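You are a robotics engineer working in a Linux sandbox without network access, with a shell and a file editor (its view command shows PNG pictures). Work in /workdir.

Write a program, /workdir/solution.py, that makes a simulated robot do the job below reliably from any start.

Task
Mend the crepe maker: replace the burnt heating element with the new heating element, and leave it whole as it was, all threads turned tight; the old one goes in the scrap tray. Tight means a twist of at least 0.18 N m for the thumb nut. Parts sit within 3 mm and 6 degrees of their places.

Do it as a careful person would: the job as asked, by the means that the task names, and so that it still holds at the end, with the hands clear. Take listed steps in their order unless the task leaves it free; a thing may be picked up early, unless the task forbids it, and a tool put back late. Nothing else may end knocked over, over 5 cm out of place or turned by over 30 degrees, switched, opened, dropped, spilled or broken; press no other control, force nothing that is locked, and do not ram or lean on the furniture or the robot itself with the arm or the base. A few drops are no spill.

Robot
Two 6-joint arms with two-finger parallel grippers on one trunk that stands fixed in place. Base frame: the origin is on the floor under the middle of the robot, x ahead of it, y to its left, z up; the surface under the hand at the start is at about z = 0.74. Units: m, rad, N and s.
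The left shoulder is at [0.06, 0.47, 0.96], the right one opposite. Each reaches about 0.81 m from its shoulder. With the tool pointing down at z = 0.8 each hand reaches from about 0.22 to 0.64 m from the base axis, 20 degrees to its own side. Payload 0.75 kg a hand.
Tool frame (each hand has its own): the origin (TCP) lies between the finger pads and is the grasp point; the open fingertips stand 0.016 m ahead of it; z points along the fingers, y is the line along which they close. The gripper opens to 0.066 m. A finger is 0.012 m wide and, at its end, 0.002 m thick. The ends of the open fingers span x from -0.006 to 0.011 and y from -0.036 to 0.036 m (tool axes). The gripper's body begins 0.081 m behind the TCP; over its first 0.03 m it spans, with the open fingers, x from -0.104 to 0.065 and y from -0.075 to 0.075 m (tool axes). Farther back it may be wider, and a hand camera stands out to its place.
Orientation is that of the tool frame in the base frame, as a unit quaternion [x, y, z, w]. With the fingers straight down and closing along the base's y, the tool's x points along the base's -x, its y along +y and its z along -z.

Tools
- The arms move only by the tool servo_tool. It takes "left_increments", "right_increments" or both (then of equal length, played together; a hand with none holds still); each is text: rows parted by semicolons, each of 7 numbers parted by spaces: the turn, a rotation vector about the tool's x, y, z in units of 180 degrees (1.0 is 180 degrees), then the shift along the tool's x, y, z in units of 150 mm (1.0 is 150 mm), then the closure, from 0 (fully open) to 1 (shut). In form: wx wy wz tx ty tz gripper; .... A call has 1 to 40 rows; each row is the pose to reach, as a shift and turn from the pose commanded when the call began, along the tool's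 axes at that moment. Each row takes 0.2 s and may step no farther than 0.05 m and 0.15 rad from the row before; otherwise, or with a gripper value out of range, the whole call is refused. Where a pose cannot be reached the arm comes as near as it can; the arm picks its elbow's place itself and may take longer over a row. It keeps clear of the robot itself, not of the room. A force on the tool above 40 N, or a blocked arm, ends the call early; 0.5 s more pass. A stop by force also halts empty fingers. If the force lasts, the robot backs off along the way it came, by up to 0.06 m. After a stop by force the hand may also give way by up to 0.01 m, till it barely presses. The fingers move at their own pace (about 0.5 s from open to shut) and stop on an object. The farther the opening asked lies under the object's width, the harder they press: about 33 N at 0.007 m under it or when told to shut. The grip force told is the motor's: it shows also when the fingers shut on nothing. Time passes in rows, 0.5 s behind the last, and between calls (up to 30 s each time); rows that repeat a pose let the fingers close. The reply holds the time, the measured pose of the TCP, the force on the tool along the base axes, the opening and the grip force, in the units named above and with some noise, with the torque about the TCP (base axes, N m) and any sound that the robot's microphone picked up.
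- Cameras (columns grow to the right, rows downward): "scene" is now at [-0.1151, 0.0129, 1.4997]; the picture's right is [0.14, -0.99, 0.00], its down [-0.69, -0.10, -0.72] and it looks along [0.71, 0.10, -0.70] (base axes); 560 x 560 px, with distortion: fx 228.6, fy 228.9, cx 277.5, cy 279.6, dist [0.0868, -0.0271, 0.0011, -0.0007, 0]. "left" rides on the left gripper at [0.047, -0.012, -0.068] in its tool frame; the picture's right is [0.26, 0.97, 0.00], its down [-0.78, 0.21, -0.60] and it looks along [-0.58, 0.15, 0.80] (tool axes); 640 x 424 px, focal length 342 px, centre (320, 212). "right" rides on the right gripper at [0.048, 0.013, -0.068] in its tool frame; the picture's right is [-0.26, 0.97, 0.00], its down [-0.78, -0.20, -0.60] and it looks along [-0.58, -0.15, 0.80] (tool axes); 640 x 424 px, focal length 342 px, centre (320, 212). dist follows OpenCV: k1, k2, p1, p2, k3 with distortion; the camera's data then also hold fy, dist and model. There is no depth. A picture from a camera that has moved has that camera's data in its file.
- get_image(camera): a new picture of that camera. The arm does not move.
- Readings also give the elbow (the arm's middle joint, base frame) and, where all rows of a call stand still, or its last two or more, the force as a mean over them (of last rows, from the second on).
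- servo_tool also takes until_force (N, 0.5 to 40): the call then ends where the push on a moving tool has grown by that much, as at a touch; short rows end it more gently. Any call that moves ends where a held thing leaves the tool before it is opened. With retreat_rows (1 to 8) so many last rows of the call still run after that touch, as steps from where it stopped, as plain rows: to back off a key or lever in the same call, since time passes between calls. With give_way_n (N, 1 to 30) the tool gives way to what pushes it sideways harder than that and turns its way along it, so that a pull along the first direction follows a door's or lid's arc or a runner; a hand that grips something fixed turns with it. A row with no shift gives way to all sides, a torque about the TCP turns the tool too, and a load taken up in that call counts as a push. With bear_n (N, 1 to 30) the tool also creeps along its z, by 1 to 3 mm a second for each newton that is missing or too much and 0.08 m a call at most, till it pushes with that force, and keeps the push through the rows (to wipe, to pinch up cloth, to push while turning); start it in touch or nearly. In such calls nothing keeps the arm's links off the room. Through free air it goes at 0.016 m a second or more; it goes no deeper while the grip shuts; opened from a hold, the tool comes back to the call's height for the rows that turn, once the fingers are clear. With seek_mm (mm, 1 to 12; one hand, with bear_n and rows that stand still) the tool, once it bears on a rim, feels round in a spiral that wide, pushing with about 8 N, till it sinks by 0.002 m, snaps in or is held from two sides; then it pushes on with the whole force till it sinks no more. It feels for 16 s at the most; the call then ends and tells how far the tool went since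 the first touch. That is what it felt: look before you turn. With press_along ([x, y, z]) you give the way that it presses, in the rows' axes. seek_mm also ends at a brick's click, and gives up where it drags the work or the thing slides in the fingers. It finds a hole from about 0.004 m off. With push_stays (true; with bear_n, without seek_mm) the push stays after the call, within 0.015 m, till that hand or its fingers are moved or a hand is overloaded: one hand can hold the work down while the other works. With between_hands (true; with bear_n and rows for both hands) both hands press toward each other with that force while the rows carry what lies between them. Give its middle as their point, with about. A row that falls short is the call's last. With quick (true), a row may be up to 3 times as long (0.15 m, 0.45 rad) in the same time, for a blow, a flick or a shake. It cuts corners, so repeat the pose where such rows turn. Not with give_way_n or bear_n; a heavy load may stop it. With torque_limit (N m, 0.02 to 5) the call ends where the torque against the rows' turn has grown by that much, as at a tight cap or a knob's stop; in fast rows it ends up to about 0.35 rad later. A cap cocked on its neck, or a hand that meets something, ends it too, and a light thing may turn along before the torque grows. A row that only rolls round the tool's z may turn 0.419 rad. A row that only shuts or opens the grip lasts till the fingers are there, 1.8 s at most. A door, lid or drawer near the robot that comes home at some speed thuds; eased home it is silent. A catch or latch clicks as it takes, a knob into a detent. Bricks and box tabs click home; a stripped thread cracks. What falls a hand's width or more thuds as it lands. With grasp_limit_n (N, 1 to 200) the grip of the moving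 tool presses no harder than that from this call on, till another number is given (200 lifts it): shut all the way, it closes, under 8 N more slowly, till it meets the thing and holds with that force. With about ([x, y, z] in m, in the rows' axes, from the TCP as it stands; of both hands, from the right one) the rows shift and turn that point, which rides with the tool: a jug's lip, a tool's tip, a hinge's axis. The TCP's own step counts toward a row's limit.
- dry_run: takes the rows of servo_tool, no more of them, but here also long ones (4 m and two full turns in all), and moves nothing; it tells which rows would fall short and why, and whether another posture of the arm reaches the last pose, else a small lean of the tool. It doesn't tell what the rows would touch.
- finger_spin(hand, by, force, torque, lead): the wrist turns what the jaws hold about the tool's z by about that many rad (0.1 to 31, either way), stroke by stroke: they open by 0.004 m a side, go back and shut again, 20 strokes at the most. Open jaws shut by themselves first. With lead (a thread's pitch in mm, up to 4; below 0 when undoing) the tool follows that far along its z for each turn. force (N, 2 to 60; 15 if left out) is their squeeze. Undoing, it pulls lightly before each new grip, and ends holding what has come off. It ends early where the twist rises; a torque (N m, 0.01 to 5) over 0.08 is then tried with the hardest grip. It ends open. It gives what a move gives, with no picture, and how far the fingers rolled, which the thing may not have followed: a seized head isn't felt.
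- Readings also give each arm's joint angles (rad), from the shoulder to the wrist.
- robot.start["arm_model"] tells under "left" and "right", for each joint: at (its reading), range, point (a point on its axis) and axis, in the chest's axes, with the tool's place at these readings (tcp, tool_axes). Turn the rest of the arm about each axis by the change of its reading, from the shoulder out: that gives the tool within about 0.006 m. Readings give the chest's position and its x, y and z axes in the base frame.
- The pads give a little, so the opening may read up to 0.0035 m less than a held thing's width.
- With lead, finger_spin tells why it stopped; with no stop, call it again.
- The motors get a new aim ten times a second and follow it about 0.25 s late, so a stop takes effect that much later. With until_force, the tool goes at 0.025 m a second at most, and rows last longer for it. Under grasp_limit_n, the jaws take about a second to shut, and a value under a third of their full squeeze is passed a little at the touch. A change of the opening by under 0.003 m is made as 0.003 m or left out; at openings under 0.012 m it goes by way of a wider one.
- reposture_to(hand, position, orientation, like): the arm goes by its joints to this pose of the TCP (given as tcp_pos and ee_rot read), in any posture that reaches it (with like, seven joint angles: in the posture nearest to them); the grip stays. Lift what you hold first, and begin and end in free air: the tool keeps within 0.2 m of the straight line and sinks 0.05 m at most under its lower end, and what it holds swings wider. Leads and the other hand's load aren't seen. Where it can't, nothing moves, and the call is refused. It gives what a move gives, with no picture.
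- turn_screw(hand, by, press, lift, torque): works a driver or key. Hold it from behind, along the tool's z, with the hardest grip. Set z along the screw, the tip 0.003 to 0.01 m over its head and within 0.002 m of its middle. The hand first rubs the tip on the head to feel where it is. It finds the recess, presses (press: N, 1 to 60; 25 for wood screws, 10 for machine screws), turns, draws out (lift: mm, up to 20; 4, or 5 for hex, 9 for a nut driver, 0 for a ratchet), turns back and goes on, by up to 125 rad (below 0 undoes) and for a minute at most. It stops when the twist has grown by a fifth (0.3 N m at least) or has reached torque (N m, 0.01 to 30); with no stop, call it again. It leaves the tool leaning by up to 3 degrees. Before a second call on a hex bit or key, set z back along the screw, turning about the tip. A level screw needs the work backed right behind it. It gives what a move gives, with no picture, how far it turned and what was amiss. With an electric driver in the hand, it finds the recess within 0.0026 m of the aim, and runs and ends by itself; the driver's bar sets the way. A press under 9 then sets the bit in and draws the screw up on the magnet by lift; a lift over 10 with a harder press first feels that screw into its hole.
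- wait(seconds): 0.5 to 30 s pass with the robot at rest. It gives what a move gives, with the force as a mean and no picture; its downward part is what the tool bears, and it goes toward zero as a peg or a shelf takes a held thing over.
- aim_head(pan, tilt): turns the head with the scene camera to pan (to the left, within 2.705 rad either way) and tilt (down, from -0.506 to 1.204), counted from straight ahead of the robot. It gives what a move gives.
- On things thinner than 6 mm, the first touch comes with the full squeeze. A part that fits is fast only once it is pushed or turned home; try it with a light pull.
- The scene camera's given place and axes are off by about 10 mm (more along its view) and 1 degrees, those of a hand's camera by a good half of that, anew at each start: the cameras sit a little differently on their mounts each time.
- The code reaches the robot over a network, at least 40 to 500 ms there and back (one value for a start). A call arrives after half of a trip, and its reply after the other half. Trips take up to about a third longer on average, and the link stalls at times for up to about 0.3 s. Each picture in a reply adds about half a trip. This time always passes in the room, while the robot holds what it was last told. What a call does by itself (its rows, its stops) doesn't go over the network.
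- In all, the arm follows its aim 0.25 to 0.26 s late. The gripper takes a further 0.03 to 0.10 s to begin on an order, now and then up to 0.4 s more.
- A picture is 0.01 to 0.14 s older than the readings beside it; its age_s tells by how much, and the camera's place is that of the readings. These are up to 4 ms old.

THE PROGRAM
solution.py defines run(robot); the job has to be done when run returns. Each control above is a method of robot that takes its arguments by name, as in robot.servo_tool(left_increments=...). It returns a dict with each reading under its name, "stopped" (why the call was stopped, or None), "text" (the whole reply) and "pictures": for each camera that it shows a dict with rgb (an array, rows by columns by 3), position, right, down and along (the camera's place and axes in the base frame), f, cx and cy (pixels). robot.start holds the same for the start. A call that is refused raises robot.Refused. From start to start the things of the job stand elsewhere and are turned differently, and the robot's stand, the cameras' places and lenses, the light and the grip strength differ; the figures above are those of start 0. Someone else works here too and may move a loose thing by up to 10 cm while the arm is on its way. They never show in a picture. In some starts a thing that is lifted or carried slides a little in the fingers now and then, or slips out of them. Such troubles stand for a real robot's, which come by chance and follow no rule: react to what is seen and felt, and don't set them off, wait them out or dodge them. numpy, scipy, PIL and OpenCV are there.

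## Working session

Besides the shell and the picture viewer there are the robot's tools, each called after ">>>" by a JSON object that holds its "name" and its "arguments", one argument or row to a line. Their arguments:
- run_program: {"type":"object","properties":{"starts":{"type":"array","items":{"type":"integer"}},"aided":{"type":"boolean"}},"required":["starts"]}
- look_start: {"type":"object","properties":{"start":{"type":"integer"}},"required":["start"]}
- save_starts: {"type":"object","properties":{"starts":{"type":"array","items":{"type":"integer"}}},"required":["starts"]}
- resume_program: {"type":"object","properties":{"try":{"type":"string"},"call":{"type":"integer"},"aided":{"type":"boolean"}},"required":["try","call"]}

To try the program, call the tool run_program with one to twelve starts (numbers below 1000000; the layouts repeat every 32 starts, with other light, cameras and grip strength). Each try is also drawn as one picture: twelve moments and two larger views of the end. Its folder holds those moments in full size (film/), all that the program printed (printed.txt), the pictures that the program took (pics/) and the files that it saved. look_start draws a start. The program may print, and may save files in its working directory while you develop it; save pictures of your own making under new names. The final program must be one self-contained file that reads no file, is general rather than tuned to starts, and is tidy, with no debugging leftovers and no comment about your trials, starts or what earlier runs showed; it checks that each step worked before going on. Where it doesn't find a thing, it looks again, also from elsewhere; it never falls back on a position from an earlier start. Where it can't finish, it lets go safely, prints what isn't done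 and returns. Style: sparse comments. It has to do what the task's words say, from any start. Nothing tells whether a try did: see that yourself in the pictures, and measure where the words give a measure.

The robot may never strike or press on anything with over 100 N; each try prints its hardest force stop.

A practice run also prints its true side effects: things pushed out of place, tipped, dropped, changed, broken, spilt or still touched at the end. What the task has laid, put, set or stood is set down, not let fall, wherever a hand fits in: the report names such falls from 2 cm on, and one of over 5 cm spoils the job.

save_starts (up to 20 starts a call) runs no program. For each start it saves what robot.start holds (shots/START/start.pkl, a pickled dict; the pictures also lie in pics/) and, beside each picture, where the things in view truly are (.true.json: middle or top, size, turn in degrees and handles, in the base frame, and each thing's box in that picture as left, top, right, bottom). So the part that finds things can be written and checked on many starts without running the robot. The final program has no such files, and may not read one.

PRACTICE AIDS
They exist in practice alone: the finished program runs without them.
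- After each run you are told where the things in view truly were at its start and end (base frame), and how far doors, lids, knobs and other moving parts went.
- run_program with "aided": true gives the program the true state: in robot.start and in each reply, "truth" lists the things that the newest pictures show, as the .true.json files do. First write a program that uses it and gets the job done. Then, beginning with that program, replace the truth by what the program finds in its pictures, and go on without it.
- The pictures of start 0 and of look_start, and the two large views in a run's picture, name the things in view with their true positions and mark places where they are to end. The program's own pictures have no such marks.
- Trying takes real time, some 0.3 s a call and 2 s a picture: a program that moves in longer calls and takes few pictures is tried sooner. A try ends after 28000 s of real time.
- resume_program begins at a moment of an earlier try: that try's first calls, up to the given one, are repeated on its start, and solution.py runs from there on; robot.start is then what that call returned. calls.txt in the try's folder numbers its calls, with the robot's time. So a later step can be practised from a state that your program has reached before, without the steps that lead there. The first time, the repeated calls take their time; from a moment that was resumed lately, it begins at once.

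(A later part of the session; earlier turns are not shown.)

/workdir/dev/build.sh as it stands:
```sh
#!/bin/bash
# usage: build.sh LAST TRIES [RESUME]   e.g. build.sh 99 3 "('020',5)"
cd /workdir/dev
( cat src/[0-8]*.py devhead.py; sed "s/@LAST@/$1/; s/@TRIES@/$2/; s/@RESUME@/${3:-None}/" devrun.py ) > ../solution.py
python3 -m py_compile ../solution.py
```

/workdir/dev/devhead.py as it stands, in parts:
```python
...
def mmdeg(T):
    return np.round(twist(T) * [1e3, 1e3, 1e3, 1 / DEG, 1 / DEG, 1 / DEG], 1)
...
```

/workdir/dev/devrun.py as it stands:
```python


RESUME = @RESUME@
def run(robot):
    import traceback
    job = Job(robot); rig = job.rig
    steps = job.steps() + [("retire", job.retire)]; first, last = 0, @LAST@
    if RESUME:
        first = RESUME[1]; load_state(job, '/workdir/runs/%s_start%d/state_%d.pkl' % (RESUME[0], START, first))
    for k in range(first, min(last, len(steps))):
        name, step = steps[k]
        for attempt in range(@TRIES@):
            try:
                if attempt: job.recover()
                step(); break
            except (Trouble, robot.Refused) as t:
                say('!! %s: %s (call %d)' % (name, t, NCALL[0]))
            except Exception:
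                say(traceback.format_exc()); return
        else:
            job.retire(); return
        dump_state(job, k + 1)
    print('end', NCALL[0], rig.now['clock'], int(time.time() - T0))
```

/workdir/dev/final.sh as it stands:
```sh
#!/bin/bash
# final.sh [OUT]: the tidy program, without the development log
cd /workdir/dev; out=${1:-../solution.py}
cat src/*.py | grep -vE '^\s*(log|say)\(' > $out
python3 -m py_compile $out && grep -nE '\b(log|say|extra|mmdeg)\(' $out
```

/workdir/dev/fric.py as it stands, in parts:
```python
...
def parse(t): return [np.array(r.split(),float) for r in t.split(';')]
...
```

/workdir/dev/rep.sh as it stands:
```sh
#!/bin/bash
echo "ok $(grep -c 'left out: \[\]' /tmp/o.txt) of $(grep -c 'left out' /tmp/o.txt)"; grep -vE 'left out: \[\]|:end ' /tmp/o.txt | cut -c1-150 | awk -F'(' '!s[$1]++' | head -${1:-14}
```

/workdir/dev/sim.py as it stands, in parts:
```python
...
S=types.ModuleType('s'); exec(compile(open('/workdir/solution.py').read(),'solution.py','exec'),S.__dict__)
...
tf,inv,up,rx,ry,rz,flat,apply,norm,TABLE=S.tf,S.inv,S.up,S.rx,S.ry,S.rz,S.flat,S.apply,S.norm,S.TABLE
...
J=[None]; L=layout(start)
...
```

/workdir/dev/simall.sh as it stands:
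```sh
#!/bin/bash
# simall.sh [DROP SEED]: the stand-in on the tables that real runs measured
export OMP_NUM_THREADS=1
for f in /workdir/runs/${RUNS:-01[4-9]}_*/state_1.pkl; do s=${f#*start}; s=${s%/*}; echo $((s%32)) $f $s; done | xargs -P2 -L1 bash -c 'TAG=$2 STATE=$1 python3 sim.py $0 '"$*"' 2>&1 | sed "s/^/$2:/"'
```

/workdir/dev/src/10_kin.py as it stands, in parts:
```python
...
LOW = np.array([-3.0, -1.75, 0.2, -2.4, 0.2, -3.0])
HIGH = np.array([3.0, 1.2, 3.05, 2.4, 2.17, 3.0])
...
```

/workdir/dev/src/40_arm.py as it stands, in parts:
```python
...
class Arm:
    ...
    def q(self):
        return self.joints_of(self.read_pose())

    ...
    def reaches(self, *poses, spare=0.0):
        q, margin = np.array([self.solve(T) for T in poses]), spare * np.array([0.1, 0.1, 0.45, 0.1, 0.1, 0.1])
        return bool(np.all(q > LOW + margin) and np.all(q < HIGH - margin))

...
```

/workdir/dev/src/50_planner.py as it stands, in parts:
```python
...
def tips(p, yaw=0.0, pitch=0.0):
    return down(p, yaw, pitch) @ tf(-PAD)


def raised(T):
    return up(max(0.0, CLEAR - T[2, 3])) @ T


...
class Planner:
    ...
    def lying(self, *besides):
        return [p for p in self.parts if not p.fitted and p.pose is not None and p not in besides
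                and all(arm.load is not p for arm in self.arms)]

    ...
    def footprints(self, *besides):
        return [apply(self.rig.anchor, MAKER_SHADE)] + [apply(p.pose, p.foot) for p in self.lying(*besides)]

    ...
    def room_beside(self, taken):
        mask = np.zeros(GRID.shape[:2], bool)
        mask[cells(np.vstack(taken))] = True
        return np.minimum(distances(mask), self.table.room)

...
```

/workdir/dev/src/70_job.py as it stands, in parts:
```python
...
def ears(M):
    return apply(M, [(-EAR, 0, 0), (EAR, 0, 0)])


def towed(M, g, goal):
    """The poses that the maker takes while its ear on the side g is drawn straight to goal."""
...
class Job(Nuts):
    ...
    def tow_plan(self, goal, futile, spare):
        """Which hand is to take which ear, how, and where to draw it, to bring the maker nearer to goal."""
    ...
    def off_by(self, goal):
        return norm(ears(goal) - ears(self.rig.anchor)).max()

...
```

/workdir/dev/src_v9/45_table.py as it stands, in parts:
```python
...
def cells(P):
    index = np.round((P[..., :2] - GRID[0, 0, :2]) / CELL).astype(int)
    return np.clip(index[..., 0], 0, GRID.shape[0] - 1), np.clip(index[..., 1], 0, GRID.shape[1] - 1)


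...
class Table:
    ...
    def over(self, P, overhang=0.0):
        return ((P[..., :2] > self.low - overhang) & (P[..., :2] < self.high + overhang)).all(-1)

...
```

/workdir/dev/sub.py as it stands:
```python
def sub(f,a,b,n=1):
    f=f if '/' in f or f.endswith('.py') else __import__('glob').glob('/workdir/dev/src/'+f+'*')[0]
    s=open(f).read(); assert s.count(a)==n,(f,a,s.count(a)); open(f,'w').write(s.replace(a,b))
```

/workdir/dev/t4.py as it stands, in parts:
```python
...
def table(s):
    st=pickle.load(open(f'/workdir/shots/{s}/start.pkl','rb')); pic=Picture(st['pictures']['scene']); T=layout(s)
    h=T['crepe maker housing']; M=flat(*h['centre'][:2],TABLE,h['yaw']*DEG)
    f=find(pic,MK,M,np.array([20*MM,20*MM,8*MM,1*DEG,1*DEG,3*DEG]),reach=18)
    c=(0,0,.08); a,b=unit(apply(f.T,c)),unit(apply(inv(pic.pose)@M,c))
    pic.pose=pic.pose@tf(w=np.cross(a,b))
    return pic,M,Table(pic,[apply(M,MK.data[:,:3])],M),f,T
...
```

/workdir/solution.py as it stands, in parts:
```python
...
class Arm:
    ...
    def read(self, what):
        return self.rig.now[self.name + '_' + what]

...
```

```bash
cd /workdir/dev; grep -E "^slide|tow|!!" /workdir/runs/022_start177/log.txt | cut -c1-200; echo; grep -E "^slide|tow|!!" /tmp/sim_start177/log.txt | cut -c1-200 | head -24;  echo; grep -E "^slide|tow|!!" /tmp/sim_start53/log.txt | cut -c1-200 | head -34
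```

```text
slide [518.3 128.5 740.   -0.   -0.  -50.1] [445. 235. 740.  -0.  -0. -97.]
** tow left [1.6 8.5 3. ] [ 2. 19.] [10.7, -20.7, -8.2] 0.036
** tow left [ 0.5 15.8  3. ] [1. 4.] [6.7, -20.1, -3.7] 0.036
slide [510.4 230.1 739.9   0.   -0.1 -68.9] [445. 235. 740.  -0.  -0. -97.]
** tow left [-10.5  -0.    3. ] [-4. -0.] [18.8, -5.5, -2.2] 0.036
slide [437.7 237.6 739.9   0.    0.  -92.1] [445. 235. 740.  -0.  -0. -97.]
slide [438.6 239.  740.    0.    0.  -91.9] [518.3 128.5 740.   -0.   -0.  -50.1]
** tow left [-0.6 -9.9  3. ] [ -8. -20.] [-5.6, 22.9, -1.3] 0.0357
** tow left [ -1.3 -17.2   3. ] [4. 7.] [-5.3, 19.6, -11.7] 0.036
** tow left [ -0.6 -14.8   3. ] [4. 7.] [-4.8, 14.0, -14.0] 0.036
** tow left [ -0.  -12.1   3. ] [4. 7.] [-8.2, 12.6, -14.0] 0.036
slide [434.9 103.2 739.4   0.   -0.  -88.2] [518.3 128.5 740.   -0.   -0.  -50.1]
** tow left [4.8 1.6 3. ] [35. 31.] [-18.7, -0.5, -0.8] 0.036
** tow left [11.  6.  3.] [-0. -1.] [-3.4, -15.5, -9.6] 0.0368
slide [494.6 127.8 739.8  -0.   -0.  -62.3] [518.3 128.5 740.   -0.   -0.  -50.1]
** tow left [  0.8 -10.4   3. ] [ 2. -9.] [-10.3, 17.1, -6.9] 0.036
** tow left [  5.2 -15.6   3. ] [ 5. -1.] [-10.9, 19.3, -8.6] 0.036
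slide [493.8 117.3 739.8  -0.   -0.  -60.1] [518.3 128.5 740.   -0.   -0.  -50.1]
** tow left [3.7 2.  3. ] [23. 18.] [-27.5, 13.3, -6.2] 0.0362
** tow left [11.5  0.2  3. ] [ 0. -1.] [-22.3, 5.8, -12.1] 0.036
slide [508.6 128.1 739.7  -0.   -0.1 -52.8] [518.3 128.5 740.   -0.   -0.  -50.1]

slide [517.8 127.6 740.   -0.   -0.  -50.4] [445. 235. 740.  -0.  -0. -97.]
** tow left [1.5 8.3 3. ] [ -7. -24.] [0, 0, 0] 0.0355
slide [514.6 266.6 740.    0.    0.  -68.8] [445. 235. 740.  -0.  -0. -97.]
** tow left [-6.9 -2.1  3. ] [19. 18.] [0, 0, 0] 0.0355
slide [423.  215.6 740.   -0.   -0.  -96. ] [445. 235. 740.  -0.  -0. -97.]
slide [423.  215.6 740.   -0.   -0.  -96. ] [517.8 127.6 740.   -0.   -0.  -50.4]
** tow left [-0.2 -9.9  3. ] [ 9. 28.] [0, 0, 0] 0.0355
slide [410.1  70.6 740.   -0.   -0.  -97. ] [517.8 127.6 740.   -0.   -0.  -50.4]
** tow left [2.3 7.7 3. ] [-13. -21.] [0, 0, 0] 0.0355
slide [426.7 121.3 740.   -0.   -0.  -99.5] [517.8 127.6 740.   -0.   -0.  -50.4]
** tow left [-4.2 -6.4  3. ] [13. 22.] [0, 0, 0] 0.0355
slide [408.6  75.8 740.   -0.   -0.  -96.1] [517.8 127.6 740.   -0.   -0.  -50.4]
** tow left [3.5 6.8 3. ] [-14. -21.] [0, 0, 0] 0.0355
slide [427.5 120.5 740.   -0.   -0.  -99.6] [517.8 127.6 740.   -0.   -0.  -50.4]
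** tow left [-4.5 -6.2  3. ] [13. 22.] [0, 0, 0] 0.0355
slide [408.4  76.4 740.   -0.   -0.  -95.8] [517.8 127.6 740.   -0.   -0.  -50.4]
** tow left [3.8 6.6 3. ] [-14. -21.] [0, 0, 0] 0.0355
slide [427.6 120.5 740.   -0.   -0.  -99.5] [517.8 127.6 740.   -0.   -0.  -50.4]
** tow left [-4.4 -6.2  3. ] [13. 22.] [0, 0, 0] 0.0355
** !! slide the maker back: the maker is not back where it stood (call 504)
slide [409.   75.9 740.   -0.   -0.  -95.8] [517.8 127.6 740.   -0.   -0.  -50.4]
** tow left [3.5 6.8 3. ] [-14. -21.] [0, 0, 0] 0.0355
slide [428.  120.4 740.   -0.   -0.  -99.4] [517.8 127.6 740.   -0.   -0.  -50.4]
** tow left [-4.5 -6.2  3. ] [13. 22.] [0, 0, 0] 0.0355

slide [547.4 172.7 740.   -0.   -0.  -65.8] [475. 235. 740.  -0.  -0. -97.]
** tow left [-15.    5.6   3. ] [26. 11.] [0, 0, 0] 0.0355
slide [439.3 221.1 740.   -0.   -0.  -93.2] [475. 235. 740.  -0.  -0. -97.]
slide [439.3 221.1 740.   -0.   -0.  -93.2] [547.4 172.7 740.   -0.   -0.  -65.8]
** tow left [  9.3 -12.    3. ] [-3. 31.] [0, 0, 0] 0.0355
slide [ 465.1  133.5  740.    -0.    -0.  -104.6] [547.4 172.7 740.   -0.   -0.  -65.8]
** tow left [-1.2  8.4  3. ] [ -8. -25.] [0, 0, 0] 0.0355
slide [ 473.1  189.8  740.    -0.    -0.  -103. ] [547.4 172.7 740.   -0.   -0.  -65.8]
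** tow left [-2.3 -6.6  3. ] [ 8. 25.] [0, 0, 0] 0.0355
slide [ 459.1  139.1  740.    -0.    -0.  -102.2] [547.4 172.7 740.   -0.   -0.  -65.8]
** tow left [1.8 6.8 3. ] [-10. -23.] [0, 0, 0] 0.0355
slide [ 474.   188.   740.    -0.    -0.  -103.3] [547.4 172.7 740.   -0.   -0.  -65.8]
** tow left [-2.9 -6.4  3. ] [ 9. 24.] [0, 0, 0] 0.0355
slide [ 458.5  139.6  740.    -0.    -0.  -101.9] [547.4 172.7 740.   -0.   -0.  -65.8]
** tow left [2.1 6.7 3. ] [-11. -22.] [0, 0, 0] 0.0355
slide [ 475.   187.6  740.    -0.    -0.  -103.5] [547.4 172.7 740.   -0.   -0.  -65.8]
** tow left [-3.2 -6.2  3. ] [ 8. 24.] [0, 0, 0] 0.0355
** !! slide the maker back: the maker is not back where it stood (call 490)
slide [ 458.8  139.4  740.    -0.    -0.  -101.9] [547.4 172.7 740.   -0.   -0.  -65.8]
** tow left [2.1 6.7 3. ] [-10. -23.] [0, 0, 0] 0.0355
slide [ 474.6  187.8  740.    -0.    -0.  -103.3] [547.4 172.7 740.   -0.   -0.  -65.8]
** tow left [-3.  -6.3  3. ] [ 9. 24.] [0, 0, 0] 0.0355
slide [ 458.5  139.7  740.    -0.    -0.  -101.7] [547.4 172.7 740.   -0.   -0.  -65.8]
** tow left [2.3 6.6 3. ] [-10. -23.] [0, 0, 0] 0.0355
slide [ 474.5  187.8  740.    -0.    -0.  -103.2] [547.4 172.7 740.   -0.   -0.  -65.8]
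** tow left [-2.9 -6.3  3. ] [ 8. 24.] [0, 0, 0] 0.0355
slide [ 459.   139.4  740.    -0.    -0.  -101.8] [547.4 172.7 740.   -0.   -0.  -65.8]
** tow left [2.1 6.7 3. ] [-10. -23.] [0, 0, 0] 0.0355
slide [ 474.8  187.7  740.    -0.    -0.  -103.2] [547.4 172.7 740.   -0.   -0.  -65.8]
** tow left [-3.  -6.3  3. ] [ 9. 24.] [0, 0, 0] 0.0355
slide [ 458.7  139.7  740.    -0.    -0.  -101.6] [547.4 172.7 740.   -0.   -0.  -65.8]
** tow left [2.3 6.6 3. ] [-10. -23.] [0, 0, 0] 0.0355
** !! slide the maker back: the maker is not back where it stood (call 561)
slide [ 474.6  187.8  740.    -0.    -0.  -103.1] [547.4 172.7 740.   -0.   -0.  -65.8]
```

```bash
cd /workdir/dev; cat > /tmp/post.py <<'E'
j=J[0]; g_=S.__dict__
import numpy as np
for M in eval(os.environ['MS']):
    M=flat(M[0],M[1],TABLE,np.radians(M[2])); j.rig.anchor=M; goal=j.home
    room = j.room_beside(j.footprints()[1:])
    least = min(room[S.cells(apply(P, S.MAKER_FOOT))].min() for P in (M, goal))
    misses = dict(zip((-1, 1), S.ears(goal) - S.ears(M)))
    print('M',S.mmdeg(M),'least',least,'table',j.table.low,j.table.high,[(p.name,S.mmdeg(p.pose)) for p in j.lying()])
    for share in (1,.7,.4):
      for g in (-1,1):
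        end = apply(M, (g * S.EAR, 0, 0)) + share * misses[g]; way = S.towed(M, g, end)
        foot = np.array([apply(P, S.MAKER_FOOT) for P in way]); ok=[]
        for pitch, arm in ((p, arm) for p in np.arange(0, 0.65, 0.1) for arm in j.arms):
            x = g * (S.EAR - 0.012 * pitch * (g != arm.side))
            grip = S.tips((x, 0, 0.106), np.pi * (arm.side < 0), pitch) @ up(0.007)
            first, last = M @ grip, way[-1] @ grip
            if arm.reaches(first, S.raised(first), last, S.raised(last), spare=.35): ok.append((arm.name,round(pitch,1)))
        print(share,g,np.round(end,3),'len %.3f'%norm(share*misses[g]),'room %.3f'%room[S.cells(foot)].min(),j.table.over(foot,.05).all(),ok)
E
MS='[(.4275,.1205,-99.6),(.4084,.0764,-95.8),(.4349,.1032,-88.2)]' POST=/tmp/post.py TAG=177 STATE=/workdir/runs/022_start177/state_1.pkl python3 sim.py 17 | cut -c1-260; MS='[(.4731,.1898,-103),(.4591,.1391,-102)]' POST=/tmp/post.py TAG=53 STATE=/workdir/runs/015_start53/state_1.pkl python3 sim.py 21 | cut -c1-260
```

```text
17 !! slide the maker back: the maker is not back where it stood (call 504)
17 !! slide the maker back: the maker is not back where it stood (call 575)
17 !! slide the maker back: the maker is not back where it stood (call 646)
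17 !! slide the maker back: the maker is not back where it stood (call 717)
17 !! slide the maker back: the maker is not back where it stood (call 788)
17 !! slide the maker back: the maker is not back where it stood (call 859)
17 left out: [] 1336 s [861] [247] 0 drops cpu 15 gap 72 call 413
M [427.5 120.5 740.   -0.   -0.  -99.6] least 0.099999994 table [ 0.305 -0.695] [1.095 0.695] [('burnt element', array([ 665.3, -333.5,  739.5,   -0. ,   -0. , -120. ])), ('scrap tray', array([ 660., -330.,  740.,    0.,    0.,    0.]))]
1 -1 [0.435 0.228 0.74 ] len 0.025 room 0.167 True [('left', np.float64(0.0)), ('left', np.float64(0.1)), ('left', np.float64(0.2)), ('left', np.float64(0.3)), ('left', np.float64(0.4)), ('left', np.float64(0.5)), ('left', np.float64(0.6))]
1 1 [0.602 0.029 0.74 ] len 0.199 room 0.085 True []
0.7 -1 [0.439 0.234 0.74 ] len 0.017 room 0.172 True [('left', np.float64(0.0)), ('left', np.float64(0.1)), ('left', np.float64(0.2)), ('left', np.float64(0.3)), ('left', np.float64(0.4)), ('left', np.float64(0.5)), ('left', np.float64(0.6))]
0.7 1 [0.543 0.018 0.74 ] len 0.139 room 0.123 True [('left', np.float64(0.5)), ('left', np.float64(0.6))]
0.4 -1 [0.444 0.241 0.74 ] len 0.010 room 0.177 True [('left', np.float64(0.0)), ('left', np.float64(0.1)), ('left', np.float64(0.2)), ('left', np.float64(0.3)), ('left', np.float64(0.4)), ('left', np.float64(0.5)), ('left', np.float64(0.6))]
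0.4 1 [0.484 0.007 0.74 ] len 0.080 room 0.159 True [('left', np.float64(0.4)), ('left', np.float64(0.5)), ('right', np.float64(0.5)), ('left', np.float64(0.6)), ('right', np.float64(0.6))]
M [408.4  76.4 740.   -0.   -0.  -95.8] least 0.099999994 table [ 0.305 -0.695] [1.095 0.695] [('burnt element', array([ 665.3, -333.5,  739.5,   -0. ,   -0. , -120. ])), ('scrap tray', array([ 660., -330.,  740.,    0.,    0.,    0.]))]
1 -1 [0.435 0.228 0.74 ] len 0.026 room 0.153 True [('left', np.float64(0.0)), ('left', np.float64(0.1)), ('left', np.float64(0.2)), ('left', np.float64(0.3)), ('left', np.float64(0.4)), ('left', np.float64(0.5)), ('left', np.float64(0.6))]
1 1 [0.602 0.029 0.74 ] len 0.222 room 0.090 True []
0.7 -1 [0.431 0.222 0.74 ] len 0.018 room 0.153 True [('left', np.float64(0.0)), ('left', np.float64(0.1)), ('left', np.float64(0.2)), ('left', np.float64(0.3)), ('left', np.float64(0.4)), ('left', np.float64(0.5)), ('left', np.float64(0.6))]
0.7 1 [0.54  0.004 0.74 ] len 0.155 room 0.127 True [('left', np.float64(0.5)), ('left', np.float64(0.6))]
0.4 -1 [0.427 0.215 0.74 ] len 0.010 room 0.153 True [('left', np.float64(0.0)), ('left', np.float64(0.1)), ('left', np.float64(0.2)), ('left', np.float64(0.3)), ('left', np.float64(0.4)), ('left', np.float64(0.5)), ('left', np.float64(0.6))]
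0.4 1 [ 0.478 -0.02   0.74 ] len 0.089 room 0.151 True [('right', np.float64(0.3)), ('left', np.float64(0.4)), ('right', np.float64(0.4)), ('left', np.float64(0.5)), ('right', np.float64(0.5)), ('left', np.float64(0.6)), ('right', np.float64(0.6))]
M [434.9 103.2 740.    0.    0.  -88.2] least 0.099999994 table [ 0.305 -0.695] [1.095 0.695] [('burnt element', array([ 665.3, -333.5,  739.5,   -0. ,   -0. , -120. ])), ('scrap tray', array([ 660., -330.,  740.,    0.,    0.,    0.]))]
1 -1 [0.435 0.228 0.74 ] len 0.006 room 0.176 True [('left', np.float64(0.0)), ('left', np.float64(0.1)), ('left', np.float64(0.2)), ('left', np.float64(0.3)), ('left', np.float64(0.4)), ('left', np.float64(0.5)), ('left', np.float64(0.6))]
1 1 [0.602 0.029 0.74 ] len 0.172 room 0.090 True []
0.7 -1 [0.434 0.23  0.74 ] len 0.004 room 0.176 True [('left', np.float64(0.0)), ('left', np.float64(0.1)), ('left', np.float64(0.2)), ('left', np.float64(0.3)), ('left', np.float64(0.4)), ('left', np.float64(0.5)), ('left', np.float64(0.6))]
0.7 1 [0.553 0.012 0.74 ] len 0.120 room 0.126 True [('left', np.float64(0.5)), ('left', np.float64(0.6))]
0.4 -1 [0.432 0.231 0.74 ] len 0.003 room 0.176 True [('left', np.float64(0.0)), ('left', np.float64(0.1)), ('left', np.float64(0.2)), ('left', np.float64(0.3)), ('left', np.float64(0.4)), ('left', np.float64(0.5)), ('left', np.float64(0.6))]
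0.4 1 [ 0.504 -0.005  0.74 ] len 0.069 room 0.142 True [('left', np.float64(0.4)), ('left', np.float64(0.5)), ('left', np.float64(0.6))]
21 !! slide the maker back: the maker is not back where it stood (call 490)
21 !! slide the maker back: the maker is not back where it stood (call 561)
21 !! slide the maker back: the maker is not back where it stood (call 632)
21 !! slide the maker back: the maker is not back where it stood (call 703)
21 !! slide the maker back: the maker is not back where it stood (call 774)
21 !! slide the maker back: the maker is not back where it stood (call 845)
21 left out: [] 1330 s [847] [241] 0 drops cpu 22 gap 108 call 399
M [ 473.1  189.8  740.    -0.    -0.  -103. ] least 0.09590698 table [ 0.35 -0.64] [1.095 0.77 ] [('burnt element', array([ 719.2, -259. ,  739.5,    0. ,    0. ,    0.1])), ('scrap tray', array([ 720., -265.,  740.,    0.,    0.,    0.]))]
1 -1 [0.494 0.291 0.74 ] len 0.027 room 0.162 True [('left', np.float64(0.0)), ('left', np.float64(0.1)), ('left', np.float64(0.2)), ('left', np.float64(0.3)), ('left', np.float64(0.4)), ('left', np.float64(0.5)), ('left', np.float64(0.6))]
1 1 [0.601 0.054 0.74 ] len 0.157 room 0.086 True []
0.7 -1 [0.497 0.299 0.74 ] len 0.019 room 0.172 True [('left', np.float64(0.0)), ('left', np.float64(0.1)), ('left', np.float64(0.2)), ('left', np.float64(0.3)), ('left', np.float64(0.4)), ('left', np.float64(0.5)), ('left', np.float64(0.6))]
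0.7 1 [0.554 0.057 0.74 ] len 0.110 room 0.120 True [('left', np.float64(0.5)), ('left', np.float64(0.6))]
0.4 -1 [0.499 0.306 0.74 ] len 0.011 room 0.177 True [('left', np.float64(0.0)), ('left', np.float64(0.1)), ('left', np.float64(0.2)), ('left', np.float64(0.3)), ('left', np.float64(0.4)), ('left', np.float64(0.5)), ('left', np.float64(0.6))]
0.4 1 [0.507 0.06  0.74 ] len 0.063 room 0.155 True [('left', np.float64(0.3)), ('left', np.float64(0.4)), ('left', np.float64(0.5)), ('left', np.float64(0.6))]
M [ 459.1  139.1  740.    -0.    -0.  -102. ] least 0.09590698 table [ 0.35 -0.64] [1.095 0.77 ] [('burnt element', array([ 719.2, -259. ,  739.5,    0. ,    0. ,    0.1])), ('scrap tray', array([ 720., -265.,  740.,    0.,    0.,    0.]))]
1 -1 [0.494 0.291 0.74 ] len 0.026 room 0.148 True [('left', np.float64(0.0)), ('left', np.float64(0.1)), ('left', np.float64(0.2)), ('left', np.float64(0.3)), ('left', np.float64(0.4)), ('left', np.float64(0.5)), ('left', np.float64(0.6))]
1 1 [0.601 0.054 0.74 ] len 0.174 room 0.093 True []
0.7 -1 [0.492 0.284 0.74 ] len 0.018 room 0.148 True [('left', np.float64(0.0)), ('left', np.float64(0.1)), ('left', np.float64(0.2)), ('left', np.float64(0.3)), ('left', np.float64(0.4)), ('left', np.float64(0.5)), ('left', np.float64(0.6))]
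0.7 1 [0.55  0.041 0.74 ] len 0.122 room 0.115 True [('left', np.float64(0.5)), ('left', np.float64(0.6))]
0.4 -1 [0.489 0.276 0.74 ] len 0.010 room 0.148 True [('left', np.float64(0.0)), ('left', np.float64(0.1)), ('left', np.float64(0.2)), ('left', np.float64(0.3)), ('left', np.float64(0.4)), ('left', np.float64(0.5)), ('left', np.float64(0.6))]
0.4 1 [0.5   0.029 0.74 ] len 0.070 room 0.141 True [('left', np.float64(0.4)), ('left', np.float64(0.5)), ('left', np.float64(0.6)), ('right', np.float64(0.6))]
```

```bash
cd /workdir/dev; cat > /tmp/e.py <<'E'
from sub import sub
sub('70','def tow_plan(self, goal, futile, spare):','def tow_plan(self, goal, futile, shortest, spare):')
sub('70','(norm(share * misses[g]) < 0.014 or room','(norm(share * misses[g]) < shortest or room')
sub('70','''            plan, before = self.tow_plan(goal, futile, 0.7) or self.tow_plan(goal, futile, 0.35), self.rig.anchor
''','''            plans = (self.tow_plan(goal, futile, shortest, spare)
                     for shortest in (max(0.014, 0.3 * self.off_by(goal)), 0.014) for spare in (0.7, 0.35))
            plan, before = next(filter(None, plans), None), self.rig.anchor
''')
E
python3 - < /tmp/e.py; ./build.sh 99 6; time RUNS='0[12][5-9]' ./simall.sh 0.06 1 > /tmp/o.txt; ./rep.sh 30; grep 'left out' /tmp/o.txt | awk '{print $(NF-2), $1, $NF, $5}' | sort -n | head -8;  grep 'left out' /tmp/o.txt | awk '{print $5, $1}' | sort -n | tail -5
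```

```text
ok 51 of 52
41:9 !! put the plate back: the plate is not down in its seat (call 346)
45:13 Traceback (most recent call last):
45:  File "solution.py", line 2493, in run
45:    step(); break
45:    ~~~~^^
45:  File "solution.py", line 2355, in <lambda>
45:    ('take the inner thumb nut off', lambda: self.remove(inner)),
45:                                             ~~~~~~~~~~~^^^^^^^
45:  File "solution.py", line 2297, in remove
45:    self.stow(part)
45:    ~~~~~~~~~^^^^^^
45:  File "solution.py", line 1686, in stow
45:    self.ready(part)
45:    ~~~~~~~~~~^^^^^^
45:  File "solution.py", line 1704, in ready
45:    self.resettle(part, part.park, self.turnings(part, part.pose), self.pinches(part))
45:    ~~~~~~~~~~~~~^^^^^^^^^^^^^^^^^^^^^^^^^^^^^^^^^^^^^^^^^^^^^^^^^^^^^^^^^^^^^^^^^^^^^
45:  File "solution.py", line 1787, in resettle
45:    return self.put(arm, P @ held)
45:           ~~~~~~~~^^^^^^^^^^^^^^^
45:  File "solution.py", line 1593, in put
45:    self.carry(arm, up(0.016) @ place)
45:    ~~~~~~~~~~^^^^^^^^^^^^^^^^^^^^^^^^
45:  File "solution.py", line 1583, in carry
45:    arm.swing(arm.placing(P), max(CLEAR, TABLE + 0.14 + hang))
45:    ~~~~~~~~~^^^^^^^^^^^^^^^^^^^^^^^^^^^^^^^^^^^^^^^^^^^^^^^^^
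45:  File "solution.py", line 856, in swing
45:    self.rig.move({self: self.route(T, height)}, free=True)
45:    ~~~~~~~~~~~~~^^^^^^^^^^^^^^^^^^^^^^^^^^^^^^^^^^^^^^^^^^
45:  File "solution.py", line 682, in move
11 163:3 43 825
12 32:0 39 1056
12 35:3 43 822
14 124:28 46 943
15 74:10 52 862
17 123:27 37 1004
17 168:8 33 1063
18 91:27 37 925
1004 123:27
1009 177:17
1054 160:0
1056 32:0
1063 168:8
real	6m39.297s
user	12m26.478s
sys	0m6.797s
```

```bash
cd /workdir/dev; grep "^45:" /tmp/o.txt | tail -12 | cut -c1-260; grep -v "^45:" /tmp/o.txt | grep -v 'left out' | cut -c1-150 | head; grep -E "DROP|found|!!" /tmp/sim_start45/log.txt | cut -c1-200;  tail -30 /tmp/sim_start45/log.txt | grep "^#" | cut -c1-200; grep -E "^#" /tmp/sim_start45/log.txt | tail -8 | cut -c1-200
```

```text
45:  File "solution.py", line 2473, in play
45:    r = _play(self, aims, free, **o)
45:  File "solution.py", line 664, in play
45:    reply = self.call('servo_tool', **rows, **options)
45:  File "solution.py", line 2431, in _call
45:    r = getattr(self.robot, tool)(**kw); NCALL[0] += 1
45:  File "/workdir/dev/sim.py", line 83, in servo_tool
45:    assert norm(d[:3])<=.05 and (norm(d[3:])<=.15 or (norm(d[3:5])<.003 and abs(d[5])<.419)),(h,d)
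45:           ^^^^^^^^^^^^^^^^^^^^^^^^^^^^^^^^^^^^^^^^^^^^^^^^^^^^^^^^^^^^^^^^^^^^^^^^^^^^^^^^^
45:AssertionError: ('left', array([ 0.0001, -0.0035,  0.0143, -0.0019,  0.005 ,  3.1302]))
45:
45:13 left out: ['new element', 'left thumb nut', 'right thumb nut', 'plate', 'inner thumb nut'] 406 s [189] [67] 1 drops cpu 7 gap 29 call 58
34:end 464 767.4999999999991 13
32:end 622 1055.5999999999988 14
35:end 480 821.5000000000001 9
41:9 !! put the plate back: the plate is not down in its seat (call 346)
41:end 529 871.5999999999997 13
39:end 541 891.0000000000002 22
44:end 523 845.6999999999999 10
48:end 499 811.6000000000001 12
50:18 !! put the plate back: the plate is not down in its seat (call 327)
50:end 551 888.3999999999997 16
found new element [ 365. -445.  740.    0.    0.   95.]
DROP inner thumb nut [-53. -12.  79.] tilt 180
** !! take the inner thumb nut off: the inner thumb nut has slipped out of the fingers (call 178)
found inner thumb nut [392.9 240.4 831.1 -17.4 179.2   0. ]
#182 397.4 servo_ left=17 L[341.3 221.8 877.4] F[0, 0, 0] T[0, 0, np.float64(0.0)] op 66.0/0   rt5
#183 pic 65 left
#184 402.3 servo_ left=21 L[409.7 243.6 874. ] F[0, 0, 0] T[0, 0, np.float64(0.0)] op 37.5/0   rt7
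#185 pic 66 left
#186 404.2 servo_ left=6 L[397.  242.8 834.7] F[0, 0, 0] T[0, 0, np.float64(0.0)] op 37.5/0   rt7
#187 405.1 servo_ left=1 L[397.  242.8 834.7] F[0, 0, 0] T[0, 0, np.float64(0.5)] op 27.0/0   rt7
#188 406.4 servo_ left=3 L[397.5 242.7 865.7] F[0, 0, 0] T[0, 0, np.float64(0.5)] op 27.0/0   rt7
#189 pic 67 left
```

```bash
cd /workdir/dev; cat > /tmp/e.py <<'E'
from sub import sub
sub('40','''        return bool(np.all(q > LOW + margin) and np.all(q < HIGH - margin))''','''        return bool(np.all(q > LOW + margin) and np.all(q < HIGH - margin) and np.ptp(q[:, 5]) < 3)''')
E
python3 - < /tmp/e.py; ./build.sh 99 6;  TAG=45 STATE=/workdir/runs/015_start45/state_1.pkl python3 sim.py 13 0.06 1 2>&1 | tail -5 | cut -c1-200
```

```text
end 552 952.3999999999995 11
13 left out: [] 952 s [552] [190] 1 drops cpu 12 gap 17 call 459
```

```bash
cd /workdir/dev; time RUNS='02[02]' ./simall.sh 0.08 2 > /tmp/o.txt; ./rep.sh 30; grep 'left out' /tmp/o.txt | awk '{print $(NF-2), $1, $NF, $5}' | sort -n | head -4;  grep 'left out' /tmp/o.txt | awk '{print $5, $1}' | sort -n | tail -3; ./final.sh; python3 unused.py ../solution.py; awk 'length>120' ../solution.py
```

```text
ok 20 of 20
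177:17 !! slide the maker back: the maker is not back where it stood (call 556)
15 202:10 52 882
15 202:10 52 882
17 218:26 45 810
23 169:9 412 793
1013 199:7
1016 173:13
1040 223:31
1003:        r, g, b = cv2.split(np.log(cv2.GaussianBlur(pic.sample(uv, pic.rgb).astype(np.float32), (0, 0), 0.7) + 3))
unused arg find_tray self
unused arg lose self
unused arg on_its_back self
unused arg attach self
unused arg carry self
unused arg release self
real	2m55.756s
user	5m27.242s
sys	0m2.654s
```

```bash
cd /workdir/dev; grep -E "^slide|tow|!!" /tmp/sim_start177/log.txt | cut -c1-200 | head -40; grep "^177" /tmp/o.txt
```

```text
slide [518.3 128.5 740.   -0.   -0.  -50.1] [445. 235. 740.  -0.  -0. -97.]
** tow left [1.5 8.3 3. ] [ -7. -24.] [0, 0, 0] 0.0355
slide [515.1 266.8 740.    0.    0.  -68.6] [445. 235. 740.  -0.  -0. -97.]
** tow left [-6.9 -2.1  3. ] [19. 18.] [0, 0, 0] 0.0355
slide [422.9 215.6 740.   -0.   -0.  -95.9] [445. 235. 740.  -0.  -0. -97.]
** !! lay the new element ready: the new element has slipped out of the fingers (call 46)
** !! screw the inner thumb nut tight: the inner thumb nut has slipped out of the fingers (call 283)
slide [422.9 215.6 740.   -0.   -0.  -95.9] [518.3 128.5 740.   -0.   -0.  -50.1]
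** tow left [ -0.2 -10.    3. ] [ 9. 28.] [0, 0, 0] 0.0355
slide [410.2  71.  740.   -0.   -0.  -97. ] [518.3 128.5 740.   -0.   -0.  -50.1]
** tow left [4.2 1.8 3. ] [-22. -17.] [0, 0, 0] 0.0355
slide [511.2 135.3 740.    0.    0.  -66.4] [518.3 128.5 740.   -0.   -0.  -50.1]
** tow left [-5.3 -5.6  3. ] [14. 22.] [0, 0, 0] 0.0355
slide [492.8  97.9 740.    0.    0.  -56.6] [518.3 128.5 740.   -0.   -0.  -50.1]
** tow left [3.8 6.6 3. ] [-14. -21.] [0, 0, 0] 0.0355
slide [505.6 131.8 740.    0.    0.  -64.4] [518.3 128.5 740.   -0.   -0.  -50.1]
** tow left [-4.5 -6.1  3. ] [13. 22.] [0, 0, 0] 0.0355
slide [493.4  97.8 740.    0.    0.  -56.5] [518.3 128.5 740.   -0.   -0.  -50.1]
** tow left [3.7 6.6 3. ] [-14. -21.] [0, 0, 0] 0.0355
slide [505.5 132.2 740.    0.    0.  -64.3] [518.3 128.5 740.   -0.   -0.  -50.1]
** tow left [-4.4 -6.2  3. ] [13. 22.] [0, 0, 0] 0.0355
** !! slide the maker back: the maker is not back where it stood (call 556)
slide [494.3  97.3 740.    0.    0.  -56.5] [518.3 128.5 740.   -0.   -0.  -50.1]
** tow left [3.5 6.8 3. ] [-14. -21.] [0, 0, 0] 0.0355
slide [505.9 132.1 740.    0.    0.  -64.2] [518.3 128.5 740.   -0.   -0.  -50.1]
** tow left [-4.4 -6.2  3. ] [13. 22.] [0, 0, 0] 0.0355
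slide [493.8  98.1 740.    0.    0.  -56.3] [518.3 128.5 740.   -0.   -0.  -50.1]
** tow left [3.7 6.6 3. ] [-14. -21.] [0, 0, 0] 0.0355
slide [506.  132.4 740.    0.    0.  -64.1] [518.3 128.5 740.   -0.   -0.  -50.1]
** tow left [-4.4 -6.2  3. ] [13. 22.] [0, 0, 0] 0.0355
slide [494.7  97.6 740.    0.    0.  -56.2] [518.3 128.5 740.   -0.   -0.  -50.1]
** tow left [3.5 6.8 3. ] [-14. -21.] [0, 0, 0] 0.0355
slide [506.4 132.3 740.    0.    0.  -64. ] [518.3 128.5 740.   -0.   -0.  -50.1]
** tow left [-4.4 -6.2  3. ] [13. 22.] [0, 0, 0] 0.0355
slide [494.3  98.4 740.    0.    0.  -56. ] [518.3 128.5 740.   -0.   -0.  -50.1]
** tow left [3.7 6.6 3. ] [-14. -21.] [0, 0, 0] 0.0355
177:17 !! slide the maker back: the maker is not back where it stood (call 556)
177:end 629 1011.1999999999995 18
177:17 left out: [] 1011 s [629] [207] 2 drops cpu 19 gap 51 call 52
```

```bash
cd /workdir/dev; rm -rf src_v10; cp -r src src_v10; ./final.sh >/dev/null; python3 -c "import ast;ast.parse(open('/workdir/solution.py').read())"; wc -l ../solution.py; cp ../solution.py /workdir/dev/final_v10.py; grep -nE "\b(say|log)\(" ../solution.py
```

```text
2409 ../solution.py
1003:        r, g, b = cv2.split(np.log(cv2.GaussianBlur(pic.sample(uv, pic.rgb).astype(np.float32), (0, 0), 0.7) + 3))
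```

>>> {"name": "run_program", "arguments": {
  "starts": [256,260,261,263,264,266,269,273,274,277,280,287],
  "aided": false
}}

```text
start 256: the program ran to its end; ended at 1111 s after 605 calls; force stops 0; side effects: none; picture: runs/028_start256/film.png
truly, at the start (base frame, m): crepe maker housing middle [0.451, 0.2, 0.801], turned -79.0 degrees; heating element middle [0.361, -0.095, 0.752], turned -8.0 degrees; crepe plate middle [0.451, 0.2, 0.834], turned -79.0 degrees; thumb nut middle [0.427, 0.328, 0.858], turned -79.0 degrees; thumb nut middle [0.475, 0.072, 0.858], turned -79.0 degrees; maker scrap top [0.6, -0.17, 0.744], turned -90.0 degrees; scrap tray middle [0.6, -0.17, 0.751], turned -90.0 degrees
truly, at the end (base frame, m): crepe maker housing middle [0.451, 0.209, 0.801], turned -73.0 degrees; crepe plate middle [0.451, 0.208, 0.834], turned -72.0 degrees; thumb nut middle [0.412, 0.333, 0.858], turned 111.0 degrees; thumb nut middle [0.49, 0.085, 0.858], turned -115.0 degrees; burnt heating element middle [0.601, -0.172, 0.756], turned -105.0 degrees; maker scrap top [0.6, -0.17, 0.744], turned -90.0 degrees; strawberry crepe roll middle [0.365, -0.965, 0.75], turned 0.0 degrees
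screw the right thumb nut tight: the right thumb nut has slipped out of the fingers
Done.

start 260: the program ran to its end; ended at 1140 s after 591 calls; force stops 0; side effects: none; picture: runs/028_start260/film.png
truly, at the start (base frame, m): crepe maker housing middle [0.491, 0.162, 0.801], turned -121.0 degrees; heating element middle [0.37, -0.231, 0.752], turned -165.0 degrees; crepe plate middle [0.491, 0.162, 0.834], turned -121.0 degrees; thumb nut middle [0.558, 0.273, 0.858], turned -121.0 degrees; thumb nut middle [0.425, 0.05, 0.858], turned -121.0 degrees; maker scrap top [0.65, -0.27, 0.744], turned -90.0 degrees
truly, at the end (base frame, m): crepe maker housing middle [0.487, 0.164, 0.801], turned -121.0 degrees; crepe plate middle [0.485, 0.163, 0.834], turned -121.0 degrees; thumb nut middle [0.555, 0.275, 0.858], turned 80.0 degrees; thumb nut middle [0.42, 0.053, 0.858], turned 140.0 degrees; burnt heating element middle [0.659, -0.259, 0.756], turned -75.0 degrees; maker scrap top [0.65, -0.27, 0.744], turned -90.0 degrees
lay the burnt element in the scrap tray: the burnt element is not where it was
Done.

start 261: the program ran to its end; ended at 982 s after 535 calls; force stops 0; side effects: none; picture: runs/028_start261/film.png
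truly, at the start (base frame, m): crepe maker housing middle [0.464, 0.188, 0.801], turned -131.0 degrees; heating element middle [0.339, -0.25, 0.752], turned 156.0 degrees; crepe plate middle [0.464, 0.188, 0.834], turned -131.0 degrees; thumb nut middle [0.549, 0.286, 0.858], turned -131.0 degrees; thumb nut middle [0.378, 0.09, 0.858], turned -131.0 degrees; maker scrap top [0.6, -0.17, 0.744], turned -90.0 degrees
truly, at the end (base frame, m): crepe maker housing middle [0.46, 0.189, 0.801], turned -132.0 degrees; crepe plate middle [0.459, 0.189, 0.834], turned -132.0 degrees; thumb nut middle [0.547, 0.286, 0.858], turned 91.0 degrees; thumb nut middle [0.373, 0.093, 0.858], turned 106.0 degrees; burnt heating element middle [0.602, -0.168, 0.756], turned -89.0 degrees; maker scrap top [0.6, -0.17, 0.744], turned -90.0 degrees; strawberry crepe roll middle [0.365, -0.965, 0.75], turned 0.0 degrees
Done.

start 263: the program ran to its end; ended at 1326 s after 644 calls; force stops 0; side effects: none; picture: runs/028_start263/film.png
truly, at the start (base frame, m): crepe maker housing middle [0.566, 0.249, 0.801], turned -53.0 degrees; heating element middle [0.472, -0.197, 0.752], turned 164.0 degrees; crepe plate middle [0.566, 0.249, 0.834], turned -53.0 degrees; thumb nut middle [0.489, 0.353, 0.858], turned -53.0 degrees; thumb nut middle [0.644, 0.145, 0.858], turned -53.0 degrees; maker scrap top [0.7, -0.32, 0.744], turned -90.0 degrees
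truly, at the end (base frame, m): crepe maker housing middle [0.566, 0.255, 0.801], turned -53.0 degrees; crepe plate middle [0.567, 0.254, 0.834], turned -53.0 degrees; thumb nut middle [0.487, 0.358, 0.858], turned 139.0 degrees; thumb nut middle [0.645, 0.152, 0.858], turned -164.0 degrees; burnt heating element middle [0.703, -0.316, 0.756], turned -135.0 degrees; maker scrap top [0.7, -0.32, 0.744], turned -90.0 degrees
put the clamp bar back: the clamp bar is not down in its seat
Done.

start 264: the program ran to its end; ended at 1097 s after 586 calls; force stops 0; side effects: none; picture: runs/028_start264/film.png
truly, at the start (base frame, m): crepe maker housing middle [0.454, 0.227, 0.801], turned -82.0 degrees; heating element middle [0.341, -0.048, 0.752], turned -84.0 degrees; crepe plate middle [0.454, 0.227, 0.834], turned -82.0 degrees; thumb nut middle [0.436, 0.355, 0.858], turned -82.0 degrees; thumb nut middle [0.473, 0.098, 0.858], turned -82.0 degrees; maker scrap top [0.6, -0.27, 0.744], turned -90.0 degrees; scrap tray middle [0.6, -0.27, 0.751], turned -90.0 degrees
truly, at the end (base frame, m): crepe maker housing middle [0.462, 0.244, 0.801], turned -75.0 degrees; crepe plate middle [0.462, 0.243, 0.834], turned -74.0 degrees; thumb nut middle [0.428, 0.37, 0.858], turned 92.0 degrees; thumb nut middle [0.497, 0.119, 0.858], turned -95.0 degrees; burnt heating element middle [0.608, -0.267, 0.756], turned -134.0 degrees; maker scrap top [0.605, -0.271, 0.744], turned -90.0 degrees
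screw the inner thumb nut tight: the inner thumb nut has slipped out of the fingers
Done.

start 266: the program ran to its end; ended at 1260 s after 632 calls; force stops 1, the hardest at 40 N; side effects: none; picture: runs/028_start266/film.png
truly, at the start (base frame, m): crepe maker housing middle [0.48, 0.059, 0.801], turned -94.0 degrees; heating element middle [0.343, -0.233, 0.752], turned -27.0 degrees; crepe plate middle [0.48, 0.059, 0.834], turned -94.0 degrees; thumb nut middle [0.489, 0.189, 0.858], turned -94.0 degrees; thumb nut middle [0.47, -0.07, 0.858], turned -94.0 degrees; maker scrap top [0.6, -0.32, 0.744], turned -90.0 degrees; scrap tray middle [0.6, -0.32, 0.751], turned -90.0 degrees
truly, at the end (base frame, m): crepe maker housing middle [0.479, 0.063, 0.801], turned -95.0 degrees; crepe plate middle [0.479, 0.062, 0.834], turned -95.0 degrees; thumb nut middle [0.491, 0.192, 0.858], turned 92.0 degrees; thumb nut middle [0.467, -0.067, 0.858], turned -131.0 degrees; burnt heating element middle [0.603, -0.319, 0.756], turned -134.0 degrees; maker scrap top [0.6, -0.32, 0.744], turned -90.0 degrees
Done.

start 269: the program ran to its end; ended at 1173 s after 627 calls; force stops 0; side effects: none; picture: runs/028_start269/film.png
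truly, at the start (base frame, m): crepe maker housing middle [0.427, 0.055, 0.801], turned -71.0 degrees; heating element middle [0.367, -0.446, 0.752], turned 107.0 degrees; crepe plate middle [0.427, 0.055, 0.834], turned -71.0 degrees; thumb nut middle [0.385, 0.178, 0.858], turned -71.0 degrees; thumb nut middle [0.47, -0.068, 0.858], turned -71.0 degrees; maker scrap top [0.6, -0.37, 0.744], turned -90.0 degrees; leaflet middle [0.712, 0.087, 0.873], turned -92.0 degrees
truly, at the end (base frame, m): crepe maker housing middle [0.42, 0.068, 0.801], turned -76.0 degrees; crepe plate middle [0.421, 0.067, 0.834], turned -76.0 degrees; thumb nut middle [0.388, 0.194, 0.858], turned 132.0 degrees; thumb nut middle [0.452, -0.058, 0.858], turned -126.0 degrees; burnt heating element middle [0.602, -0.366, 0.756], turned -150.0 degrees; maker scrap top [0.6, -0.37, 0.744], turned -90.0 degrees
screw the inner thumb nut tight: the inner thumb nut is not where it was
Done.

start 273: the program ran to its end; ended at 1371 s after 643 calls; force stops 0; side effects: none; picture: runs/028_start273/film.png
truly, at the start (base frame, m): crepe maker housing middle [0.51, 0.134, 0.801], turned -50.0 degrees; heating element middle [0.411, -0.187, 0.752], turned -51.0 degrees; crepe plate middle [0.51, 0.134, 0.834], turned -50.0 degrees; thumb nut middle [0.427, 0.233, 0.858], turned -50.0 degrees; thumb nut middle [0.594, 0.034, 0.858], turned -50.0 degrees; maker scrap top [0.65, -0.32, 0.744], turned -90.0 degrees
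truly, at the end (base frame, m): crepe maker housing middle [0.492, 0.129, 0.801], turned -50.0 degrees; crepe plate middle [0.493, 0.13, 0.834], turned -50.0 degrees; thumb nut middle [0.409, 0.229, 0.858], turned 115.0 degrees; thumb nut middle [0.576, 0.029, 0.858], turned -77.0 degrees; burnt heating element middle [0.648, -0.315, 0.756], turned -120.0 degrees; maker scrap top [0.65, -0.32, 0.744], turned -90.0 degrees
lay the burnt element in the scrap tray: the burnt element has slipped out of the fingers
Done.

start 274: the program ran to its end; ended at 1062 s after 548 calls; force stops 0; side effects: none; picture: runs/028_start274/film.png
truly, at the start (base frame, m): crepe maker housing middle [0.478, 0.224, 0.801], turned -57.0 degrees; heating element middle [0.46, -0.382, 0.752], turned 84.0 degrees; crepe plate middle [0.478, 0.224, 0.834], turned -57.0 degrees; thumb nut middle [0.407, 0.333, 0.858], turned -57.0 degrees; thumb nut middle [0.549, 0.115, 0.858], turned -57.0 degrees; maker scrap top [0.479, -0.107, 0.744], turned -3.0 degrees; scrap tray middle [0.479, -0.107, 0.751], turned -3.0 degrees
truly, at the end (base frame, m): crepe maker housing middle [0.475, 0.231, 0.801], turned -50.0 degrees; crepe plate middle [0.476, 0.23, 0.834], turned -50.0 degrees; thumb nut middle [0.392, 0.331, 0.858], turned 154.0 degrees; thumb nut middle [0.559, 0.132, 0.858], turned -67.0 degrees; burnt heating element middle [0.482, -0.096, 0.756], turned -92.0 degrees; maker scrap top [0.479, -0.107, 0.744], turned -3.0 degrees
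Done.

start 277: the program ran to its end; ended at 1327 s after 634 calls; force stops 0; side effects: none; picture: runs/028_start277/film.png
truly, at the start (base frame, m): crepe maker housing middle [0.54, 0.158, 0.801], turned -67.0 degrees; heating element middle [0.443, -0.2, 0.752], turned 78.0 degrees; crepe plate middle [0.54, 0.158, 0.834], turned -67.0 degrees; thumb nut middle [0.489, 0.277, 0.858], turned -67.0 degrees; thumb nut middle [0.591, 0.038, 0.858], turned -67.0 degrees; maker scrap top [0.7, -0.27, 0.744], turned -90.0 degrees
truly, at the end (base frame, m): crepe maker housing middle [0.534, 0.152, 0.801], turned -71.0 degrees; crepe plate middle [0.535, 0.153, 0.834], turned -71.0 degrees; thumb nut middle [0.492, 0.275, 0.858], turned 135.0 degrees; thumb nut middle [0.576, 0.029, 0.858], turned -28.0 degrees; burnt heating element middle [0.69, -0.267, 0.756], turned -134.0 degrees; maker scrap top [0.7, -0.27, 0.744], turned -90.0 degrees
Done.

start 280: the program ran to its end; ended at 1090 s after 576 calls; force stops 0; side effects: none; picture: runs/028_start280/film.png
truly, at the start (base frame, m): crepe maker housing middle [0.51, 0.249, 0.801], turned -143.0 degrees; heating element middle [0.379, -0.1, 0.752], turned -69.0 degrees; crepe plate middle [0.51, 0.249, 0.834], turned -143.0 degrees; thumb nut middle [0.614, 0.327, 0.858], turned -143.0 degrees; thumb nut middle [0.406, 0.171, 0.858], turned -143.0 degrees; maker scrap top [0.65, -0.27, 0.744], turned -90.0 degrees
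truly, at the end (base frame, m): crepe maker housing middle [0.516, 0.248, 0.801], turned -138.0 degrees; crepe plate middle [0.516, 0.247, 0.834], turned -138.0 degrees; thumb nut middle [0.614, 0.334, 0.858], turned 88.0 degrees; thumb nut middle [0.419, 0.162, 0.858], turned 138.0 degrees; burnt heating element middle [0.652, -0.266, 0.756], turned -105.0 degrees; maker scrap top [0.65, -0.27, 0.744], turned -90.0 degrees
Done.

start 287: the program ran to its end; ended at 1328 s after 609 calls; force stops 0; side effects: none; picture: runs/028_start287/film.png
truly, at the start (base frame, m): crepe maker housing middle [0.555, 0.282, 0.801], turned -120.0 degrees; heating element middle [0.429, -0.101, 0.752], turned -173.0 degrees; crepe plate middle [0.555, 0.282, 0.834], turned -120.0 degrees; thumb nut middle [0.621, 0.394, 0.858], turned -120.0 degrees; thumb nut middle [0.49, 0.169, 0.858], turned -120.0 degrees; maker scrap top [0.7, -0.17, 0.744], turned -90.0 degrees
truly, at the end (base frame, m): crepe maker housing middle [0.549, 0.281, 0.801], turned -122.0 degrees; crepe plate middle [0.548, 0.28, 0.834], turned -123.0 degrees; thumb nut middle [0.619, 0.391, 0.858], turned 26.0 degrees; thumb nut middle [0.48, 0.171, 0.858], turned -145.0 degrees; burnt heating element middle [0.694, -0.17, 0.756], turned -135.0 degrees; maker scrap top [0.7, -0.17, 0.744], turned -90.0 degrees
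lay the new element ready: the new element has slipped out of the fingers
Done.
```

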